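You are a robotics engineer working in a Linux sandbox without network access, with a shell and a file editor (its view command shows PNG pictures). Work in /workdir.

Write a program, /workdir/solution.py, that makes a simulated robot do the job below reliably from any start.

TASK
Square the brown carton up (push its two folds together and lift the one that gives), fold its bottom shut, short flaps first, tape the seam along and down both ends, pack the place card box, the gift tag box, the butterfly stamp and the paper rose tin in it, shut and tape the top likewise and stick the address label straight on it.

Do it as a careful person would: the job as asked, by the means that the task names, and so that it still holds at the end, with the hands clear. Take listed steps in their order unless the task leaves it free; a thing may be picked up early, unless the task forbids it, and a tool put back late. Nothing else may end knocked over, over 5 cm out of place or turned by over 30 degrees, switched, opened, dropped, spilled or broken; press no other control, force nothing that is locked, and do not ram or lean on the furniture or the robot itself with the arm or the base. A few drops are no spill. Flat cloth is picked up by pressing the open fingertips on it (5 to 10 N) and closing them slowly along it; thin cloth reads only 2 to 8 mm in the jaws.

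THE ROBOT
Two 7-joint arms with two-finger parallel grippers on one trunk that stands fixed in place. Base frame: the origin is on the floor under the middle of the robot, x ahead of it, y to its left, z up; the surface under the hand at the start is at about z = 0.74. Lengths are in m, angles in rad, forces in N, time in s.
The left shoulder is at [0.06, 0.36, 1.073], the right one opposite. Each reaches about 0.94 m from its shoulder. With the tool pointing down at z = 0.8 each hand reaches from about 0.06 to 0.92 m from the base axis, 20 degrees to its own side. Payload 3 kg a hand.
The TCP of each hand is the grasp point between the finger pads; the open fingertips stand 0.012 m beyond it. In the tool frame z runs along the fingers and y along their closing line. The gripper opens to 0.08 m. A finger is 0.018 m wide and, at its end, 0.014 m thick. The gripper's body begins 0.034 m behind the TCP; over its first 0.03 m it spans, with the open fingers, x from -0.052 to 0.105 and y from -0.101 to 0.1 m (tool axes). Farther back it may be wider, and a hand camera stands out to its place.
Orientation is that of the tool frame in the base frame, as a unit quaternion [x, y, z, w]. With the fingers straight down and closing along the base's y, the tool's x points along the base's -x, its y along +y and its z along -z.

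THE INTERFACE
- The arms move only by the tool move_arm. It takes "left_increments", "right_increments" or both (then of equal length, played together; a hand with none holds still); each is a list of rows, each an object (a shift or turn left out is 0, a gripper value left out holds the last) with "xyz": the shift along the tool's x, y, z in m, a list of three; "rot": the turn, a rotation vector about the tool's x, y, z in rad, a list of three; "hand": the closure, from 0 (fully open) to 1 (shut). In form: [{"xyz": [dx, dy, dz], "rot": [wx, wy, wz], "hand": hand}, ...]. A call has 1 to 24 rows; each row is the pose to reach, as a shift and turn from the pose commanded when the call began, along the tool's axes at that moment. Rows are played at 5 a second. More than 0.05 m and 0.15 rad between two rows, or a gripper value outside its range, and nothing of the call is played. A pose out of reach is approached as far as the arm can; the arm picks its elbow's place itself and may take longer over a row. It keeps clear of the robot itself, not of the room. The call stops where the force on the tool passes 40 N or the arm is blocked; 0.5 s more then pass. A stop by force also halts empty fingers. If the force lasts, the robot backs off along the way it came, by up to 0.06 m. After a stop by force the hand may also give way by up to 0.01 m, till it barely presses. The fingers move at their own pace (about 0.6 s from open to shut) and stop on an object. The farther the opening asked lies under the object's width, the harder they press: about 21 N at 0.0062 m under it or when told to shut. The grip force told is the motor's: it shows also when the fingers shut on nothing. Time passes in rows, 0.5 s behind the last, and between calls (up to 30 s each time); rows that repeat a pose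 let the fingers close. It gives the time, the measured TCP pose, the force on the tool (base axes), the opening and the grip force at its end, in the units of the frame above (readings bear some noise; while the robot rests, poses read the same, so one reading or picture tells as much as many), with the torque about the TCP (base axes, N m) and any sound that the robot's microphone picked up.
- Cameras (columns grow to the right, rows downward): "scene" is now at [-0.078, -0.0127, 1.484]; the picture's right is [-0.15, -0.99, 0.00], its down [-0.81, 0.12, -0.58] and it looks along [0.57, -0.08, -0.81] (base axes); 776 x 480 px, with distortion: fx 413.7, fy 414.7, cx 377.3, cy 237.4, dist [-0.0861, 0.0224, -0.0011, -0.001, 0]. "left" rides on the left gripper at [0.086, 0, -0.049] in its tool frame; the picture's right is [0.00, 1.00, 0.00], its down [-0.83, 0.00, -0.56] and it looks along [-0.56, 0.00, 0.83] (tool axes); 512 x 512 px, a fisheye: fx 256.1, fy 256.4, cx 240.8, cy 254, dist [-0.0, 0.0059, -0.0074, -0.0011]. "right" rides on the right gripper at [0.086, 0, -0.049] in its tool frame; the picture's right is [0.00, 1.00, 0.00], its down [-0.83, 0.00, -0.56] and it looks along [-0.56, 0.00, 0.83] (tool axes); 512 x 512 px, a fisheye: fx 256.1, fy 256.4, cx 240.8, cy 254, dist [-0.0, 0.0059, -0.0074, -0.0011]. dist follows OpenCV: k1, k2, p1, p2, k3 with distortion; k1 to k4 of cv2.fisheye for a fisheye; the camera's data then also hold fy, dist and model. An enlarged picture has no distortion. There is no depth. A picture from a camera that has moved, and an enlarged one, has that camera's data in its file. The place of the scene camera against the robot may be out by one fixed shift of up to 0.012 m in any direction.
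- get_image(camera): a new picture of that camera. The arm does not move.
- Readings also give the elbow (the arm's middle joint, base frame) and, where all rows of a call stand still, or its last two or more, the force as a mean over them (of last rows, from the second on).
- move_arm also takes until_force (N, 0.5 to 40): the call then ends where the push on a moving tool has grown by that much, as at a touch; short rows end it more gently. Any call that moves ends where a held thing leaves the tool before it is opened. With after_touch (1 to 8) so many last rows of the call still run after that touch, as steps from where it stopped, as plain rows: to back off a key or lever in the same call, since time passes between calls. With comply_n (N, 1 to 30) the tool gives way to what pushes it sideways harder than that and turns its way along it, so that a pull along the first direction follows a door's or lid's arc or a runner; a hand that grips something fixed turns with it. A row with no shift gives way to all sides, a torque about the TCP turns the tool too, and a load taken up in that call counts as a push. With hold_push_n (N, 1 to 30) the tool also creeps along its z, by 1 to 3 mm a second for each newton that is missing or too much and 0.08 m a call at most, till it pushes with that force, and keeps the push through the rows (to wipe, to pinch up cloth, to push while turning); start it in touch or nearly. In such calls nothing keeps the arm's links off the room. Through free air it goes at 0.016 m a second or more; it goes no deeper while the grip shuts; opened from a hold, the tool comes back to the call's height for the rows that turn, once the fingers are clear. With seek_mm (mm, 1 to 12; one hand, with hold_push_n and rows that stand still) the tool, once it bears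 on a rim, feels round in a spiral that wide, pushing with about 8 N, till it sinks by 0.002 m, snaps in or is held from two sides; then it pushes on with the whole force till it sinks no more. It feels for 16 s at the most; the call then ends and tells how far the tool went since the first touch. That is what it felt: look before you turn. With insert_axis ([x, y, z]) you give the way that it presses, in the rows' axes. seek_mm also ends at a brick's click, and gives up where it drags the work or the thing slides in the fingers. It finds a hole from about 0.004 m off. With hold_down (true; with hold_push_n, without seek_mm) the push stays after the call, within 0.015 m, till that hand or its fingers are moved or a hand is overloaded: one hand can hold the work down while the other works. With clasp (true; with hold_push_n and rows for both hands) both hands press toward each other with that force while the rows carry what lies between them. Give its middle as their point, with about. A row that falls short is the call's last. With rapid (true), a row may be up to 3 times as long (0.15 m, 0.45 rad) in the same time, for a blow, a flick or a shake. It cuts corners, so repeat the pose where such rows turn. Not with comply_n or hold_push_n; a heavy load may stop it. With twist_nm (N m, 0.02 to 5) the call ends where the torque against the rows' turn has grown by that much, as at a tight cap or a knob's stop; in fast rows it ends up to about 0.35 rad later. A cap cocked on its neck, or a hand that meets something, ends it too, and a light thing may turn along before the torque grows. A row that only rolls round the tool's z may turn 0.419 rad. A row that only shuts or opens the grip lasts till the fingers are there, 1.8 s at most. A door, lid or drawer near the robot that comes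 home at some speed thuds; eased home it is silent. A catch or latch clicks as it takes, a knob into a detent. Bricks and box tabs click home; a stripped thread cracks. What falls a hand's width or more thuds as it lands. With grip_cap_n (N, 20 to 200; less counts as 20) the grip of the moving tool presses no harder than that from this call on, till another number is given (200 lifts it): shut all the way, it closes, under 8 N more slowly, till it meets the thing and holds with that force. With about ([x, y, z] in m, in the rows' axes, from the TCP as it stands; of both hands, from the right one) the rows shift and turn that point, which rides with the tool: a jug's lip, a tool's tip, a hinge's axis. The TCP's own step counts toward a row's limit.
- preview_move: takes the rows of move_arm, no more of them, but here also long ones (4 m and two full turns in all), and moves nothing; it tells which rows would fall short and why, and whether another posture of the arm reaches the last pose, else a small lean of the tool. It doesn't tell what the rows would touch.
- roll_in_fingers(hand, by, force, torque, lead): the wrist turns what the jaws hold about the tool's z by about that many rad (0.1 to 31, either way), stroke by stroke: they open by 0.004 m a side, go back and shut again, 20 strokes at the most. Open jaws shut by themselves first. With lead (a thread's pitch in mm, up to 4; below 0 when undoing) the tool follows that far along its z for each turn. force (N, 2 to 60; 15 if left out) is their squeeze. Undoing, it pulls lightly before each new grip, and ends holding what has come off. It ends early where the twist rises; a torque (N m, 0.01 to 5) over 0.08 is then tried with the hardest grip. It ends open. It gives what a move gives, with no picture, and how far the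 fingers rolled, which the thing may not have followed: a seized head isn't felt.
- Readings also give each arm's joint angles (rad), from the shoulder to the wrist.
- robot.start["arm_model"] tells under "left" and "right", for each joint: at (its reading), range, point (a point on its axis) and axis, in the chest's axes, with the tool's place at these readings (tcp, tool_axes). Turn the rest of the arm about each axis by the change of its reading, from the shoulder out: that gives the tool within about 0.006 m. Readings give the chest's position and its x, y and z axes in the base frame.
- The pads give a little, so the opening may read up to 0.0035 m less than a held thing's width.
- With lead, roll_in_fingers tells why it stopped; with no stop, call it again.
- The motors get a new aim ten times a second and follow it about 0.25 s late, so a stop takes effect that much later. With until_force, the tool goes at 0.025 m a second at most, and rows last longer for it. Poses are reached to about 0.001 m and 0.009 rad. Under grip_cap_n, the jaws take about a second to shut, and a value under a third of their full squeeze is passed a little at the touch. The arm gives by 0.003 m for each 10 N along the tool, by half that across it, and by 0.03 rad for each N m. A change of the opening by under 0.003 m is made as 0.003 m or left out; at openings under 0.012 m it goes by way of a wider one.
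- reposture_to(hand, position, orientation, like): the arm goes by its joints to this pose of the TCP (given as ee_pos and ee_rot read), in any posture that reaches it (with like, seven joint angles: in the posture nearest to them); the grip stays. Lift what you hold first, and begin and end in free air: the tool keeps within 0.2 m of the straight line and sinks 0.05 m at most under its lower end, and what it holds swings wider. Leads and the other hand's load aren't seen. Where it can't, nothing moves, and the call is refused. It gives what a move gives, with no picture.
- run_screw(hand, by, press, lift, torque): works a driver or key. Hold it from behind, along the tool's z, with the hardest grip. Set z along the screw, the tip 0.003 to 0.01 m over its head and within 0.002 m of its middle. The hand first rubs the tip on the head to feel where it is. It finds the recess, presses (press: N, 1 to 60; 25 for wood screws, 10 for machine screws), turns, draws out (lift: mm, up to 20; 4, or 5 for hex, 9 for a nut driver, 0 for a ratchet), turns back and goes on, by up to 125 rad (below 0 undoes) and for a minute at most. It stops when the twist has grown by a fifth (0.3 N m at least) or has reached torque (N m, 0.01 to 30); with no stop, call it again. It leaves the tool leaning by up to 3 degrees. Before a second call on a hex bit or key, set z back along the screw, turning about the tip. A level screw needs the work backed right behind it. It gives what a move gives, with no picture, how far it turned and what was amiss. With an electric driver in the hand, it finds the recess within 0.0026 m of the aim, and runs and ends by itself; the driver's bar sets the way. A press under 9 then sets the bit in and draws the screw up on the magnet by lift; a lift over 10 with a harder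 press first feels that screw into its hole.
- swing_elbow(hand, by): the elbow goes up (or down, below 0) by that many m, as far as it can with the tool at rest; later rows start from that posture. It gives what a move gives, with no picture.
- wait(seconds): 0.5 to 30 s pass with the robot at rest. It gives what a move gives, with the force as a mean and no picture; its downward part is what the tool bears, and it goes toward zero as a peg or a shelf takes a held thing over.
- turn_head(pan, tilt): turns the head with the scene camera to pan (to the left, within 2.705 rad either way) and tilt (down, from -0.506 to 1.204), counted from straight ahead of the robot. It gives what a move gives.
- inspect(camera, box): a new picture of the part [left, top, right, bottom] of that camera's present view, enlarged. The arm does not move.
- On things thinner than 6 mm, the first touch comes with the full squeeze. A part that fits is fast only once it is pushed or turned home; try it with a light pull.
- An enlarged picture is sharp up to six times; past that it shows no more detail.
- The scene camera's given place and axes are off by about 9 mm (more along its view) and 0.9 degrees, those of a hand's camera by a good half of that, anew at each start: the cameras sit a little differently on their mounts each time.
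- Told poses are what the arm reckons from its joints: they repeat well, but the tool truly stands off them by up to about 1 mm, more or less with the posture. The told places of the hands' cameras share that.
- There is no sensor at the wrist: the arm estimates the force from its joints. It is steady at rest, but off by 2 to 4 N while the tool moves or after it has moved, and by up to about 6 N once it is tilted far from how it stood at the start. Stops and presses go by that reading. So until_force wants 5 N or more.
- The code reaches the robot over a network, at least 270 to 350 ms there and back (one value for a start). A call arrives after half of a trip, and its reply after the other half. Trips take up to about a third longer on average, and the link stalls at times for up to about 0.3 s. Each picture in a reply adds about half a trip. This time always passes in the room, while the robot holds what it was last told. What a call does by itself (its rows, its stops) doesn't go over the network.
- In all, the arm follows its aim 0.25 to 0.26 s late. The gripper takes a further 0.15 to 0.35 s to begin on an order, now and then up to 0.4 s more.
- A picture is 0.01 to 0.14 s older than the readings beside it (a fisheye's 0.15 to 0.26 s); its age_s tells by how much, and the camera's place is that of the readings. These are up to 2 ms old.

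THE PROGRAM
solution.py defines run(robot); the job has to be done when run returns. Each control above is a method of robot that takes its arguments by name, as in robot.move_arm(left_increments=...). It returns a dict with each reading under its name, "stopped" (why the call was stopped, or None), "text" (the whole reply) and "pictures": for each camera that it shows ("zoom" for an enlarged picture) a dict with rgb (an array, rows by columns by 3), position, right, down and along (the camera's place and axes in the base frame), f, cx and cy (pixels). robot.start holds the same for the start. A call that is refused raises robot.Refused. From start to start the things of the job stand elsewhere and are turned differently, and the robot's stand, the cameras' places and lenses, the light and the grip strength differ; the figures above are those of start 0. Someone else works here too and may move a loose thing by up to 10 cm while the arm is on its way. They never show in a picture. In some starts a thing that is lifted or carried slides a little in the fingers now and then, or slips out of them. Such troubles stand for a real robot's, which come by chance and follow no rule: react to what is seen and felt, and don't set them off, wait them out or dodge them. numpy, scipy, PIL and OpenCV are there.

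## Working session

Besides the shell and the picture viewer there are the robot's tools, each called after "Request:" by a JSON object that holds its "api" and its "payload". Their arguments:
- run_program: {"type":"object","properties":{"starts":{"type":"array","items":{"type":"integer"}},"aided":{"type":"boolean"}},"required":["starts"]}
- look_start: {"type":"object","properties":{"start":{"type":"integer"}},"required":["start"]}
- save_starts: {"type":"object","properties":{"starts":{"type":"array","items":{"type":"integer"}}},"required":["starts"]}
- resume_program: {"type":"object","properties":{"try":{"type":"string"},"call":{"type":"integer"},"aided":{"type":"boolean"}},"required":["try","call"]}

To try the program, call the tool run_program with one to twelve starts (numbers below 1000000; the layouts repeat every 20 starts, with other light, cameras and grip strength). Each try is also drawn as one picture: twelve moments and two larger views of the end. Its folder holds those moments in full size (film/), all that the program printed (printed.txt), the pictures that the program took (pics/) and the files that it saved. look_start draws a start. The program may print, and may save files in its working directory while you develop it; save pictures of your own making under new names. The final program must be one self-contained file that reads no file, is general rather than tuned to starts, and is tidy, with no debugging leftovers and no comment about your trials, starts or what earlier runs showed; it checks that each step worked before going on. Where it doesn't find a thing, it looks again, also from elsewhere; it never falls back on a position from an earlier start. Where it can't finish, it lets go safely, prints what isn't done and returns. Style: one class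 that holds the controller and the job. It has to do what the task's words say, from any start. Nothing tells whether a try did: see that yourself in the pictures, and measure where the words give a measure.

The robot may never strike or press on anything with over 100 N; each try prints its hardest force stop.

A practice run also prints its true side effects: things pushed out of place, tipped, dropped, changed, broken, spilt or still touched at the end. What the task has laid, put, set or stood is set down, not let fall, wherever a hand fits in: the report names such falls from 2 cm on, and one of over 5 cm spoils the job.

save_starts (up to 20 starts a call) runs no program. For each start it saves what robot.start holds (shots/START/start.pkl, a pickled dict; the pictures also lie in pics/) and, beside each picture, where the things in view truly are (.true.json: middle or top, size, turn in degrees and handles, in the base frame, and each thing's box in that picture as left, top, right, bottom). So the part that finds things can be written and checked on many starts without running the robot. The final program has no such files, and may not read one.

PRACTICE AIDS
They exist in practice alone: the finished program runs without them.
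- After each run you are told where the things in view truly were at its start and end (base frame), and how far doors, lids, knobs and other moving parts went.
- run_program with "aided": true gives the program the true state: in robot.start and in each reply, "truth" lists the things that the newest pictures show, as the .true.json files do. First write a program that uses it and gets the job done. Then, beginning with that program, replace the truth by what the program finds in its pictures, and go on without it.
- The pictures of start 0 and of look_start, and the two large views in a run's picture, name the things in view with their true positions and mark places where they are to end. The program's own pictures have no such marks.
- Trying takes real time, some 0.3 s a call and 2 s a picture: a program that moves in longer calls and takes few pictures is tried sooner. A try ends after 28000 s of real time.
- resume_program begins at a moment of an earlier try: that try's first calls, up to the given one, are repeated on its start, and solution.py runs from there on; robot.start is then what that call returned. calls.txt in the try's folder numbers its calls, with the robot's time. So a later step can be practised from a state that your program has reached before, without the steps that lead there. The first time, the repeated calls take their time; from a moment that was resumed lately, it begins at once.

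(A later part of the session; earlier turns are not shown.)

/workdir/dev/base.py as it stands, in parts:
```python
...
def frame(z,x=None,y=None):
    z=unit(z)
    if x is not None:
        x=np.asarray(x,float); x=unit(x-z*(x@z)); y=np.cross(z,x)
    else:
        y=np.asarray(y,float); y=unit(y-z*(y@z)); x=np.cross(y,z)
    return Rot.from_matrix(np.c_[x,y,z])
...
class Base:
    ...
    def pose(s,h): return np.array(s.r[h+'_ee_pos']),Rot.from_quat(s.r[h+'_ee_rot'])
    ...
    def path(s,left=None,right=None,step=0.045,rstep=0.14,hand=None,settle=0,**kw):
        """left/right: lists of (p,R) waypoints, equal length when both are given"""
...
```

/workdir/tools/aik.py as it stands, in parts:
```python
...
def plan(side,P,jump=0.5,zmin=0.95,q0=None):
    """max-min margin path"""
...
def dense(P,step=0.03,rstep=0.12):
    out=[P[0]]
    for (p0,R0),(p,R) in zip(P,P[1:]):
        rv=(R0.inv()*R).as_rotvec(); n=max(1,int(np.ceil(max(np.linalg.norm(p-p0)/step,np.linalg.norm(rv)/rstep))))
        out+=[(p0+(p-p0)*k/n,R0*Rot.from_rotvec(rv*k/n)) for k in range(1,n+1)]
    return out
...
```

```bash
cd /workdir; cat > dev/gun.py <<'EOF'
E=np.array([0.0088,0,0.0123]); F=np.array([0,0,0.0123]); EB=np.array([-0.0088,0,0.0123])
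AG=0.06; CG=0.002; BETA=24
def dirn(az): return np.array([np.cos(np.radians(az)),np.sin(np.radians(az)),0])
def tool(h,a,b,beta=BETA,ag=AG,cg=CG):
    B=np.radians(beta); c=np.cross(a,b); return h+ag*a+cg*c, frame(a*np.sin(B)-c*np.cos(B),x=(a*np.cos(B)+c*np.sin(B)))
def gunpose(p,m,lean,beta=BETA):
    t=np.radians(lean); a=-Z*np.cos(t)-m*np.sin(t); b=-m*np.cos(t)+Z*np.sin(t)
    return tool(p-0.2357*a+0.0314*b,a,b,beta)
def extra(s):
    return ' '.join(l for l in s.r['text'].split('\n') if ':' not in l or l.split(':')[0] not in s.r and not l.startswith(('force stops','head','chest')))[:300]
def gun(s,tag):
    for t in s.r['truth']:
        if 'tape' in t['name']:
            p,R=s.pose('right'); h=np.array(t['handles'][0]); g=np.array(t['centre']); d=R.inv().apply(g-h)
            print(tag,'gun',t.get('centre'),t.get('yaw'),t.get('tilt'),'handle in tool',np.round(R.inv().apply(h-p),4),'beta',round(np.degrees(np.arctan2(d[2],d[0])),1),'side',round(d[1],4))
EOF
cat > tools/p2.py <<'EOF'
import sys; sys.path.insert(0,'/workdir/tools')
exec(open('/workdir/dev/base.py').read()); exec(open('/workdir/dev/gun.py').read())
from aik import *
def stroke(C,m):
    G=lambda d,z,l: gunpose(C+m*d+Z*z,m,l)
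    return [G(-0.16,0.03,-50),G(-0.16,-0.05,-60),G(-0.115,-0.05,-60),G(-0.115,-0.005,-60),G(-0.135,0.02,-35),G(-0.11,0.01,-25),G(0.03,0.01,-25),G(0.03,0.1,-25)]
if __name__=='__main__':
  for xs,ys,gx,gy in ((0.44,-0.04,0.31,-0.29),(0.46,0.12,0.35,-0.15),(0.54,0.05,0.436,-0.265),(0.56,0.0,0.56,-0.3)):
    for top in (0.845,0.92):
      for az in (115,125,135):
        P=stroke(np.array([xs,ys,top]),dirn(az)); b,Q=plan(-1,dense(P))
        p,R=tool(np.array([gx,gy,0.769]),X,Y)
        b2,Q2=plan(-1,dense([(p,R),(p+Z*0.25,R)]+P))
        print(xs,ys,top,az,round(b,2),round(b2,2),'' if Q is None else np.round(Q[8],2),'' if Q is None else np.round(Q[-1],2),'' if Q2 is None else np.round(Q2[0,:7],2))
EOF
python tools/p2.py
```

```text
0.44 -0.04 0.845 115 0.15 -0.5 [ 1.14  0.67 -1.21  2.64  2.38  1.65 -1.46  0.22 -0.19  1.3 ] [ 2.55  1.14 -1.92  2.74  2.38  0.79 -1.1  -0.13 -0.14  1.23] [ 2.45 -0.34 -2.43  2.76 -2.56  0.36 -0.65]
0.44 -0.04 0.845 125 0.31 -0.5 [-0.98  0.54  0.88  2.37  1.77  0.86 -1.76  0.23 -0.5   1.32] [-0.49 -0.76  1.01  2.69  2.28  0.77 -1.46 -0.07 -0.21  1.33] [ 2.45 -0.34 -2.43  2.76 -2.56  0.36 -0.65]
0.44 -0.04 0.845 135 0.47 -0.5 [-1.1   0.9   1.12  2.2   1.3   0.59 -1.55  0.25 -0.57  1.24] [-1.59  0.55  2.18  2.47  2.34  0.13 -2.39  0.12 -0.49  1.37] [ 2.45 -0.34 -2.43  2.76 -2.56  0.36 -0.65]
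0.44 -0.04 0.92 115 0.35 -0.5 [ 1.47 -0.2  -1.59  2.61  1.99  0.93 -1.67  0.14 -0.43  1.38] [-0.25 -0.78  0.84  2.62  2.12  0.42 -1.22 -0.1  -0.26  1.34] [ 2.45 -0.34 -2.43  2.76 -2.56  0.36 -0.65]
0.44 -0.04 0.92 125 0.43 -0.5 [ 1.02  0.33 -1.15  2.46  2.01  1.39 -1.43  0.2  -0.28  1.36] [ 0.43 -0.49  0.19  2.54  2.08  0.25 -1.61 -0.02 -0.38  1.39] [ 2.45 -0.34 -2.43  2.76 -2.56  0.36 -0.65]
0.44 -0.04 0.92 135 0.54 -0.5 [ 1.87 -0.92 -1.78  2.27  1.16  0.47 -1.34  0.21 -0.59  1.25] [ 1.47 -0.63 -0.75  2.45  1.92 -0.03 -1.88  0.1  -0.5   1.36] [ 2.45 -0.34 -2.43  2.76 -2.56  0.36 -0.65]
0.46 0.12 0.845 115 -0.5 -1 [ 1.05  0.39 -0.75  2.5   2.6   1.18 -1.64  0.2  -0.23  1.34] [-0.99  0.38  1.76  2.3  -2.44  0.45 -3.62  0.18 -0.4   1.37] 
0.46 0.12 0.845 125 0.14 -1 [ 1.03  0.55 -0.78  2.31  2.43  1.28 -1.49  0.22 -0.2   1.31] [ 2.38  0.68 -1.65  2.28  2.47  0.49 -1.43 -0.02 -0.17  1.32] 
0.46 0.12 0.845 135 0.3 -1 [ 0.74  0.59 -0.52  2.09  2.2   1.26 -1.46  0.26 -0.23  1.29] [ 2.33  0.48 -1.63  2.26  2.34  0.58 -1.58  0.02 -0.2   1.36] 
0.46 0.12 0.92 115 0.34 -0.5 [ 2.22 -0.27 -1.93  2.46  2.46  0.75 -1.91  0.19 -0.4   1.37] [ 2.5   0.83 -1.77  2.24  2.18  0.32 -0.95 -0.07 -0.16  1.3 ] [-0.65  0.67  1.01  2.61 -2.05  0.69 -1.01]
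0.46 0.12 0.92 125 0.38 -0.5 [ 0.89  0.27 -0.64  2.33  2.27  1.05 -1.49  0.19 -0.27  1.36] [ 2.45  0.86 -1.81  2.27  2.19  0.58 -1.04 -0.06 -0.15  1.29] [-0.65  0.67  1.01  2.61 -2.05  0.69 -1.01]
0.46 0.12 0.92 135 0.48 -0.5 [-0.6   0.6   0.97  2.07  1.8   0.63 -1.58  0.28 -0.43  1.31] [-0.67 -0.58  1.31  2.23  2.11  0.61 -1.28 -0.01 -0.2   1.35] [-0.65  0.67  1.01  2.61 -2.05  0.69 -1.01]
0.54 0.05 0.845 115 0.12 -0.5 [ 0.86  0.56 -0.77  2.3   2.44  1.27 -1.49  0.25 -0.23  1.31] [ 2.19  0.63 -1.62  2.25  2.49  0.45 -1.49  0.02 -0.16  1.33] [-0.99  0.76  0.97  2.5  -2.12  0.57 -1.37]
0.54 0.05 0.845 125 0.29 -0.5 [ 0.56  0.6  -0.5   2.08  2.21  1.24 -1.46  0.28 -0.27  1.29] [ 2.12  0.44 -1.59  2.23  2.34  0.55 -1.61  0.06 -0.2   1.36] [-0.99  0.76  0.97  2.5  -2.12  0.57 -1.37]
0.54 0.05 0.845 135 0.53 -0.5 [ 0.28  0.68 -0.21  1.83  1.95  1.19 -1.4   0.32 -0.3   1.27] [ 1.11  0.06 -0.53  2.16  2.12  0.44 -1.82  0.14 -0.3   1.38] [-0.99  0.76  0.97  2.5  -2.12  0.57 -1.37]
0.54 0.05 0.92 115 0.37 -0.5 [ 0.71  0.28 -0.62  2.31  2.29  1.04 -1.49  0.21 -0.3   1.36] [ 2.29  0.73 -1.79  2.23  2.19  0.47 -1.13 -0.01 -0.16  1.32] [-0.99  0.76  0.97  2.5  -2.12  0.57 -1.37]
0.54 0.05 0.92 125 0.48 -0.5 [ 0.41  0.39 -0.34  2.1   2.07  1.08 -1.4   0.25 -0.31  1.34] [ 2.27  0.57 -1.8   2.21  2.11  0.59 -1.28  0.02 -0.19  1.35] [-0.99  0.76  0.97  2.5  -2.12  0.57 -1.37]
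0.54 0.05 0.92 135 0.69 -0.5 [-0.16  0.54  0.32  1.86  1.73  0.95 -1.34  0.29 -0.37  1.3 ] [ 2.   -0.18 -1.32  2.1   1.83  0.2  -1.64  0.15 -0.36  1.39] [-0.99  0.76  0.97  2.5  -2.12  0.57 -1.37]
0.56 0.0 0.845 115 0.2 -0.5 [ 0.72  0.59 -0.76  2.25  2.35  1.32 -1.46  0.27 -0.25  1.3 ] [ 2.15  0.61 -1.69  2.31  2.42  0.55 -1.49  0.03 -0.17  1.34] [-0.88  0.89  0.86  2.16 -1.86  0.5  -1.73]
0.56 0.0 0.845 125 0.39 -0.5 [ 0.31  0.6  -0.34  2.01  2.07  1.22 -1.46  0.3  -0.31  1.29] [ 2.1   0.33 -1.65  2.26  2.25  0.58 -1.67  0.08 -0.24  1.37] [-0.88  0.89  0.86  2.16 -1.86  0.5  -1.73]
0.56 0.0 0.845 135 0.66 -0.5 [ 0.14  0.71 -0.15  1.76  1.85  1.21 -1.37  0.33 -0.33  1.26] [-0.08  0.03  0.56  2.2   2.    0.5  -1.79  0.14 -0.32  1.39] [-0.88  0.89  0.86  2.16 -1.86  0.5  -1.73]
0.56 0.0 0.92 115 0.41 -0.5 [ 0.47  0.3  -0.49  2.26  2.17  1.08 -1.46  0.22 -0.32  1.35] [ 2.22  0.79 -1.85  2.29  2.17  0.64 -1.13 -0.   -0.15  1.31] [-0.88  0.89  0.86  2.16 -1.86  0.5  -1.73]
0.56 0.0 0.92 125 0.56 -0.5 [-0.59  0.51  0.66  2.02  1.76  0.81 -1.46  0.26 -0.44  1.32] [-0.85 -0.45  1.25  2.23  2.04  0.6  -1.37  0.04 -0.22  1.37] [-0.88  0.89  0.86  2.16 -1.86  0.5  -1.73]
0.56 0.0 0.92 135 0.83 -0.5 [-0.74  0.82  0.95  1.82  1.28  0.67 -1.25  0.3  -0.49  1.25] [-0.87 -0.29  1.25  2.18  1.88  0.7  -1.43  0.08 -0.26  1.38] [-0.88  0.89  0.86  2.16 -1.86  0.5  -1.73]
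```

```bash
cd /workdir; cat > tools/p2.py <<'EOF'
import sys; sys.path.insert(0,'/workdir/tools')
exec(open('/workdir/dev/base.py').read()); exec(open('/workdir/dev/gun.py').read())
from aik import *
def stroke(C,m):
    G=lambda d,z,l: gunpose(C+m*d+Z*z,m,l)
    return [G(-0.01,0.06,30),G(-0.01,0.01,30),G(0.11,0.01,45),G(0.125,0,78),G(0.12,-0.05,78),G(0.13,-0.05,40),G(0.2,0.05,40)]
if __name__=='__main__':
  for xs,ys,gx,gy in ((0.38,-0.04,0.31,-0.29),(0.44,0.15,0.35,-0.15),(0.52,0.03,0.436,-0.265),(0.6,0.0,0.56,-0.3)):
    p,R=tool(np.array([gx,gy,0.769]),X,Y)
    b,Q=plan(-1,[(p,R)]); print('pick',round(b,2),np.round(Q[0],2))
    for top in (0.845,0.92):
      for az in (225,240,255,270):
        P=stroke(np.array([xs,ys,top]),dirn(az)); D=dense(P); b,Q=plan(-1,D)
        b2,Q2=plan(-1,dense([(p,R),(p+Z*0.3,R)]+P))
        print(xs,ys,top,az,round(b,2),round(b2,2),'' if Q is None else np.round(Q[1,:7],2),'' if Q is None else np.round(Q[-14],2),'' if Q2 is None else np.round(Q2[0,:7],2))
EOF
python tools/p2.py
```

```text
pick 0.28 [-0.64  0.32  0.68  2.76 -2.57  0.35 -0.62  0.22 -0.42  1.35]
0.38 -0.04 0.845 225 -1 -1   
0.38 -0.04 0.845 240 0.22 -0.5 [-1.22  1.36  1.65  2.47 -0.15  1.13 -2.09] [-2.15  1.5   1.15  2.77 -0.46  1.55 -3.17 -0.05 -0.67  1.06] [ 2.55 -0.31 -2.5   2.75 -2.58  0.34 -0.59]
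0.38 -0.04 0.845 255 0.28 -0.5 [-1.05  1.2   1.6   2.26 -0.03  1.42 -2.3 ] [-1.73  1.43  1.24  2.43 -0.3   1.72 -3.29  0.09 -0.68  1.09] [ 2.55 -0.31 -2.5   2.75 -2.58  0.34 -0.59]
0.38 -0.04 0.845 270 0.24 -0.5 [-0.85  1.03  1.49  2.04  0.04  1.7  -2.51] [-1.36  1.44  1.27  2.06 -0.28  1.98 -3.35  0.2  -0.65  1.09] [ 2.55 -0.31 -2.5   2.75 -2.58  0.34 -0.59]
0.38 -0.04 0.92 225 -1 -1   
0.38 -0.04 0.92 240 0.2 -0.5 [-1.29  1.1   1.83  2.42  0.19  1.21 -2.21] [-2.23  1.5   1.37  2.83 -0.26  1.59 -3.08 -0.07 -0.66  1.08] [ 2.55 -0.31 -2.5   2.75 -2.58  0.34 -0.59]
0.38 -0.04 0.92 255 0.35 -0.5 [-1.14  0.77  1.69  2.18  0.36  1.57 -2.51] [-1.79  1.36  1.42  2.48 -0.13  1.76 -3.23  0.07 -0.68  1.13] [ 2.55 -0.31 -2.5   2.75 -2.58  0.34 -0.59]
0.38 -0.04 0.92 270 0.31 -0.5 [-0.89  1.    1.61  1.97  0.13  1.78 -2.42] [-1.41  1.39  1.4   2.1  -0.14  2.02 -3.26  0.19 -0.66  1.12] [ 2.55 -0.31 -2.5   2.75 -2.58  0.34 -0.59]
pick 0.58 [ 0.83  0.4  -0.34  2.46 -2.27  0.1  -0.35  0.21 -0.23  1.33]
0.44 0.15 0.845 225 0.08 0.08 [ 2.48 -1.33 -1.59  2.23 -0.23  0.6  -1.88] [ 1.71 -1.63 -2.27  2.96 -0.78  0.38 -2.9   0.16 -0.66  1.  ] [ 2.21 -1.06 -1.95  2.66 -2.13  1.04 -1.22]
0.44 0.15 0.845 240 0.29 0.28 [-0.55  1.04  1.43  2.01  0.23  0.99 -2.3 ] [-1.35  1.4   1.2   2.72 -0.11  0.84 -3.29  0.2  -0.65  1.1 ] [-0.93  1.06  1.19  2.66 -2.13  1.04 -1.22]
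0.44 0.15 0.845 255 0.29 0.28 [-0.34  0.94  1.24  1.73  0.3   1.38 -2.45] [-1.16  1.41  1.24  2.33 -0.1   1.29 -3.29  0.26 -0.62  1.1 ] [-0.93  1.06  1.19  2.66 -2.13  1.04 -1.22]
0.44 0.15 0.845 270 0.25 0.25 [-0.11  1.01  1.11  1.39  0.22  1.74 -2.51] [-0.86  1.43  1.24  1.87 -0.1   1.71 -3.32  0.32 -0.55  1.09] [-0.93  1.06  1.19  2.66 -2.13  1.04 -1.22]
0.44 0.15 0.92 225 0.01 0.01 [-0.65  1.45  1.71  2.17 -0.44  0.72 -1.61] [-1.52  1.7   1.03  3.03 -0.9   0.45 -2.6   0.15 -0.66  0.99] [-0.93  1.06  1.19  2.66 -2.13  1.04 -1.22]
0.44 0.15 0.92 240 0.27 0.27 [-0.57  0.77  1.45  1.94  0.5   1.13 -2.36] [-1.41  1.19  1.47  2.77  0.26  0.9  -3.38  0.19 -0.64  1.18] [-0.93  1.06  1.19  2.66 -2.13  1.04 -1.22]
0.44 0.15 0.92 255 0.36 0.28 [-0.39  0.93  1.36  1.67  0.3   1.45 -2.33] [-1.22  1.33  1.4   2.38  0.03  1.32 -3.23  0.24 -0.62  1.14] [-0.93  1.06  1.19  2.66 -2.13  1.04 -1.22]
0.44 0.15 0.92 270 0.33 0.28 [-0.03  0.84  0.98  1.3   0.42  1.87 -2.51] [-0.91  1.33  1.34  1.92  0.01  1.74 -3.26  0.32 -0.56  1.13] [-0.93  1.06  1.19  2.66 -2.13  1.04 -1.22]
pick 0.62 [-0.38  0.48  0.44  2.42 -2.22  0.23 -0.98  0.27 -0.41  1.32]
0.52 0.03 0.845 225 0.22 0.22 [-0.91  1.16  1.53  2.16  0.07  0.9  -2.18] [-1.78  1.51  1.11  2.82 -0.36  0.88 -3.14  0.07 -0.69  1.06] [-1.14  0.93  1.08  2.53 -2.13  0.73 -1.49]
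0.52 0.03 0.845 240 0.3 0.3 [-0.74  1.    1.38  1.9   0.21  1.28 -2.39] [-1.53  1.39  1.23  2.46 -0.13  1.27 -3.29  0.15 -0.67  1.1 ] [-1.14  0.93  1.08  2.53 -2.13  0.73 -1.49]
0.52 0.03 0.845 255 0.27 0.27 [-0.51  0.97  1.2   1.61  0.22  1.64 -2.51] [-1.23  1.41  1.25  2.03 -0.12  1.66 -3.32  0.24 -0.63  1.1 ] [-1.14  0.93  1.08  2.53 -2.13  0.73 -1.49]
0.52 0.03 0.845 270 0.21 0.21 [-0.16  0.94  0.89  1.25  0.27  2.01 -2.69] [-0.86  1.46  1.23  1.49 -0.15  2.08 -3.38  0.33 -0.55  1.08] [-1.14  0.93  1.08  2.53 -2.13  0.73 -1.49]
0.52 0.03 0.92 225 0.16 0.16 [-0.96  0.73  1.56  2.08  0.55  1.08 -2.39] [-1.8   1.1   1.53  2.88  0.35  0.93 -3.47  0.08 -0.65  1.21] [-1.14  0.93  1.08  2.53 -2.13  0.73 -1.49]
0.52 0.03 0.92 240 0.36 0.36 [-0.78  0.99  1.51  1.85  0.22  1.35 -2.27] [-1.59  1.32  1.41  2.51  0.01  1.3  -3.23  0.13 -0.67  1.14] [-1.14  0.93  1.08  2.53 -2.13  0.73 -1.49]
0.52 0.03 0.92 255 0.33 0.33 [-0.51  0.87  1.24  1.54  0.31  1.74 -2.45] [-1.29  1.36  1.38  2.07 -0.03  1.69 -3.23  0.22 -0.64  1.12] [-1.14  0.93  1.08  2.53 -2.13  0.73 -1.49]
0.52 0.03 0.92 270 0.3 0.3 [-0.15  0.88  0.9   1.15  0.35  2.12 -2.6 ] [-0.9   1.38  1.31  1.54 -0.05  2.1  -3.29  0.32 -0.56  1.11] [-1.14  0.93  1.08  2.53 -2.13  0.73 -1.49]
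pick 0.89 [-0.72  0.78  0.69  2.15 -1.81  0.36 -1.67  0.3  -0.5   1.25]
0.6 0.0 0.845 225 0.29 0.29 [-0.79  0.99  1.35  1.87  0.28  1.13 -2.36] [-1.61  1.4   1.22  2.58 -0.08  0.97 -3.29  0.13 -0.68  1.1 ] [-0.88  0.89  0.86  2.16 -1.86  0.5  -1.73]
0.6 0.0 0.845 240 0.27 0.27 [-0.55  0.95  1.14  1.57  0.3   1.52 -2.48] [-1.38  1.42  1.25  2.17 -0.09  1.42 -3.29  0.2  -0.66  1.09] [-0.88  0.89  0.86  2.16 -1.86  0.5  -1.73]
0.6 0.0 0.845 255 0.24 0.24 [-0.27  1.02  0.94  1.17  0.28  1.91 -2.57] [-1.05  1.43  1.22  1.66 -0.09  1.85 -3.35  0.28 -0.6   1.09] [-0.88  0.89  0.86  2.16 -1.86  0.5  -1.73]
0.6 0.0 0.845 270 -1 -1   
0.6 0.0 0.92 225 0.36 0.36 [-0.83  0.93  1.45  1.82  0.32  1.2  -2.27] [-1.68  1.33  1.42  2.63  0.07  1.   -3.23  0.11 -0.68  1.14] [-0.88  0.89  0.86  2.16 -1.86  0.5  -1.73]
0.6 0.0 0.92 240 0.36 0.36 [-0.58  0.89  1.21  1.5   0.35  1.6  -2.39] [-1.44  1.34  1.38  2.21  0.03  1.44 -3.23  0.18 -0.66  1.13] [-0.88  0.89  0.86  2.16 -1.86  0.5  -1.73]
0.6 0.0 0.92 255 0.32 0.32 [-0.22  0.92  0.87  1.07  0.41  2.02 -2.51] [-1.1   1.36  1.32  1.71  0.    1.87 -3.26  0.27 -0.6   1.12] [-0.88  0.89  0.86  2.16 -1.86  0.5  -1.73]
0.6 0.0 0.92 270 -1 -1   
```

```bash
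cd /workdir; ls dev tools; cat dev/base.py dev/gun.py
```

```text
dev:
base.py
e1.py
e10.py
e11.py
e12.py
e13.py
e14.py
e15.py
e16.py
e17.py
e18.py
e19.py
e2.py
e20.py
e21.py
e22.py
e23.py
e24.py
e25.py
e3.py
e4.py
e5.py
e6.py
e7.py
e8.py
e9.py
gun.py
via.py

tools:
aik.py
kin.py
mont.py
out.sh
p1.py
p2.py
vis.py
import numpy as np, json, pickle, cv2
from scipy.spatial.transform import Rotation as Rot, Slerp
np.set_printoptions(precision=4, suppress=True, linewidth=200)
X,Y,Z=np.eye(3)
def unit(v):
    v=np.asarray(v,float); return v/np.linalg.norm(v)
def frame(z,x=None,y=None):
    z=unit(z)
    if x is not None:
        x=np.asarray(x,float); x=unit(x-z*(x@z)); y=np.cross(z,x)
    else:
        y=np.asarray(y,float); y=unit(y-z*(y@z)); x=np.cross(y,z)
    return Rot.from_matrix(np.c_[x,y,z])
def turn(axis,deg): return Rot.from_rotvec(unit(axis)*np.radians(deg))
DOWN=Rot.from_quat([0,1,0,0])
class Halt(Exception): pass
def run(robot):
    try: main(robot)
    except Halt: print('HALT')
class Base:
    def __init__(s,robot):
        s.robot=robot; s.r=robot.start; s.cmd={}; s.T={}
        for h in ('left','right'): s.cmd[h]=s.pose(h)
        s.note(robot.start)
    def note(s,r):
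        s.r={**s.r,**r}
        for t in r.get('truth') or []: s.T[t['name']]=t
        return r
    def pose(s,h): return np.array(s.r[h+'_ee_pos']),Rot.from_quat(s.r[h+'_ee_rot'])
    def force(s,h): return np.array(s.r[h+'_force'])
    def sync(s,*hs):
        for h in hs or ('left','right'): s.cmd[h]=s.pose(h)
    def path(s,left=None,right=None,step=0.045,rstep=0.14,hand=None,settle=0,**kw):
        """left/right: lists of (p,R) waypoints, equal length when both are given"""
        W={h:w for h,w in (('left',left),('right',right)) if w is not None}
        rows={h:[] for h in W}; cur={h:s.cmd[h] for h in W}
        for i in range(len(next(iter(W.values())))):
            n=1
            for h in W:
                p,R=W[h][i]; n=max(n,int(np.ceil(np.linalg.norm(np.array(p)-cur[h][0])/step-1e-6)),int(np.ceil((cur[h][1].inv()*R).magnitude()/rstep-1e-6)))
            for h in W:
                p,R=W[h][i]; p=np.array(p,float); p0,R0=cur[h]; rv=(R0.inv()*R).as_rotvec()
                rows[h]+=[(p0+(p-p0)*k/n,R0*Rot.from_rotvec(rv*k/n)) for k in range(1,n+1)]
                cur[h]=(p,R)
        for h in W: rows[h]+=[rows[h][-1]]*settle
        N=len(next(iter(rows.values())))
        for a in range(0,N,24):
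            args={}
            for h in W:
                p0,R0=s.cmd[h]; L=[]
                for p,R in rows[h][a:a+24]:
                    d={'xyz':[float(v) for v in R0.inv().apply(p-p0)],'rot':[float(v) for v in (R0.inv()*R).as_rotvec()]}
                    if hand is not None:
                        g=hand.get(h) if isinstance(hand,dict) else hand
                        if g is not None: d['hand']=float(g)
                    L.append(d)
                args[h+'_increments']=L
            s.note(s.robot.move_arm(**args,**kw))
            for h in W: s.cmd[h]=rows[h][a:a+24][-1]
            head=s.r['text'].split('time_s')[0].strip()
            if head and not s.r['stopped']: print('   >>',head[:400])
            if s.r['stopped'] or 'hold_push_n' in kw or 'comply_n' in kw:
                s.sync(*W)
                if s.r['stopped']:
                    print('   STOP',s.r['stopped'][:120])
                    if 'until_force' not in kw: s.show(); s.carton(); s.snap(); raise Halt()
                    return False
            for h in W:
                p,R=s.pose(h); e=np.linalg.norm(p-s.cmd[h][0]); a_=(R.inv()*s.cmd[h][1]).magnitude()
                if e>0.012 or a_>0.08:
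                    print('   OFF',h,round(e,4),round(a_,3),s.r[h+'_joint angles']); s.sync(h); s.snap(); raise Halt()
        return True
    def post(s,h,P,like):
        try: s.note(s.robot.reposture_to(hand=h,position=[float(v) for v in P[0]],orientation=[float(v) for v in P[1].as_quat()],like=[float(v) for v in like]))
        except s.robot.Refused as e: print('   REFUSED',e); return False
        s.sync(h); return True
    def go(s,h,p=None,R=None,**kw):
        return s.path(**{h:[(s.cmd[h][0] if p is None else p,s.cmd[h][1] if R is None else R)]},**kw)
    def by(s,h,d,**kw): return s.go(h,s.cmd[h][0]+np.array(d),**kw)
    def grip(s,h,v,**kw): return s.go(h,hand=v,**kw)
    def show(s,tag='',hs=('left','right')):
        for h in hs:
            print(tag,h[0],'t',s.r['time_s'],'p',np.array(s.r[h+'_ee_pos']),'e',np.round((s.pose(h)[0]-s.cmd[h][0])*1e3,1),'F',s.r[h+'_force'],'gap',s.r[h+'_finger_gap'],'q',np.round(s.r[h+'_joint angles'],2))
    def snap(s,cam='scene'):
        return s.note(s.robot.get_image(camera=cam))['pictures'][cam]
    def zoom(s,cam,box):
        return s.note(s.robot.inspect(camera=cam,box=[int(b) for b in box]))['pictures']['zoom']
    def cam_pose(s,eye,at,up):
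        """tool pose that puts the hand camera at eye, looking at at; picture's down is along up"""
        a=unit(np.array(at)-np.array(eye)); d=np.array(up,float); d=unit(d-a*(d@a)); r=np.cross(d,a)
        C=np.c_[[0,1,0],[-0.8266,0,-0.5628],[-0.5628,0,0.8266]]
        R=Rot.from_matrix(np.c_[r,d,a]@C.T)
        return np.array(eye)-R.apply([0.0865,0,-0.0485]),R
    def carton(s,tag=''):
        out=[]
        for t in s.r.get('truth') or []:
            if t['name']=='brown carton': out.append(f"C {t['centre']} yaw {t['yaw']} tilt {t['tilt']}")
            elif t['name'].startswith('brown carton') and 'now' in t: out.append(''.join(w[0] for w in t['name'].split()[2:])+' %g'%t['now'])
        print(tag,'t',s.r['time_s'],' | '.join(sorted(out)))
E=np.array([0.0088,0,0.0123]); F=np.array([0,0,0.0123]); EB=np.array([-0.0088,0,0.0123])
AG=0.06; CG=0.002; BETA=24
def dirn(az): return np.array([np.cos(np.radians(az)),np.sin(np.radians(az)),0])
def tool(h,a,b,beta=BETA,ag=AG,cg=CG):
    B=np.radians(beta); c=np.cross(a,b); return h+ag*a+cg*c, frame(a*np.sin(B)-c*np.cos(B),x=(a*np.cos(B)+c*np.sin(B)))
def gunpose(p,m,lean,beta=BETA):
    t=np.radians(lean); a=-Z*np.cos(t)-m*np.sin(t); b=-m*np.cos(t)+Z*np.sin(t)
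    return tool(p-0.2357*a+0.0314*b,a,b,beta)
def extra(s):
    return ' '.join(l for l in s.r['text'].split('\n') if ':' not in l or l.split(':')[0] not in s.r and not l.startswith(('force stops','head','chest')))[:300]
def gun(s,tag):
    for t in s.r['truth']:
        if 'tape' in t['name']:
            p,R=s.pose('right'); h=np.array(t['handles'][0]); g=np.array(t['centre']); d=R.inv().apply(g-h)
            print(tag,'gun',t.get('centre'),t.get('yaw'),t.get('tilt'),'handle in tool',np.round(R.inv().apply(h-p),4),'beta',round(np.degrees(np.arctan2(d[2],d[0])),1),'side',round(d[1],4))
```

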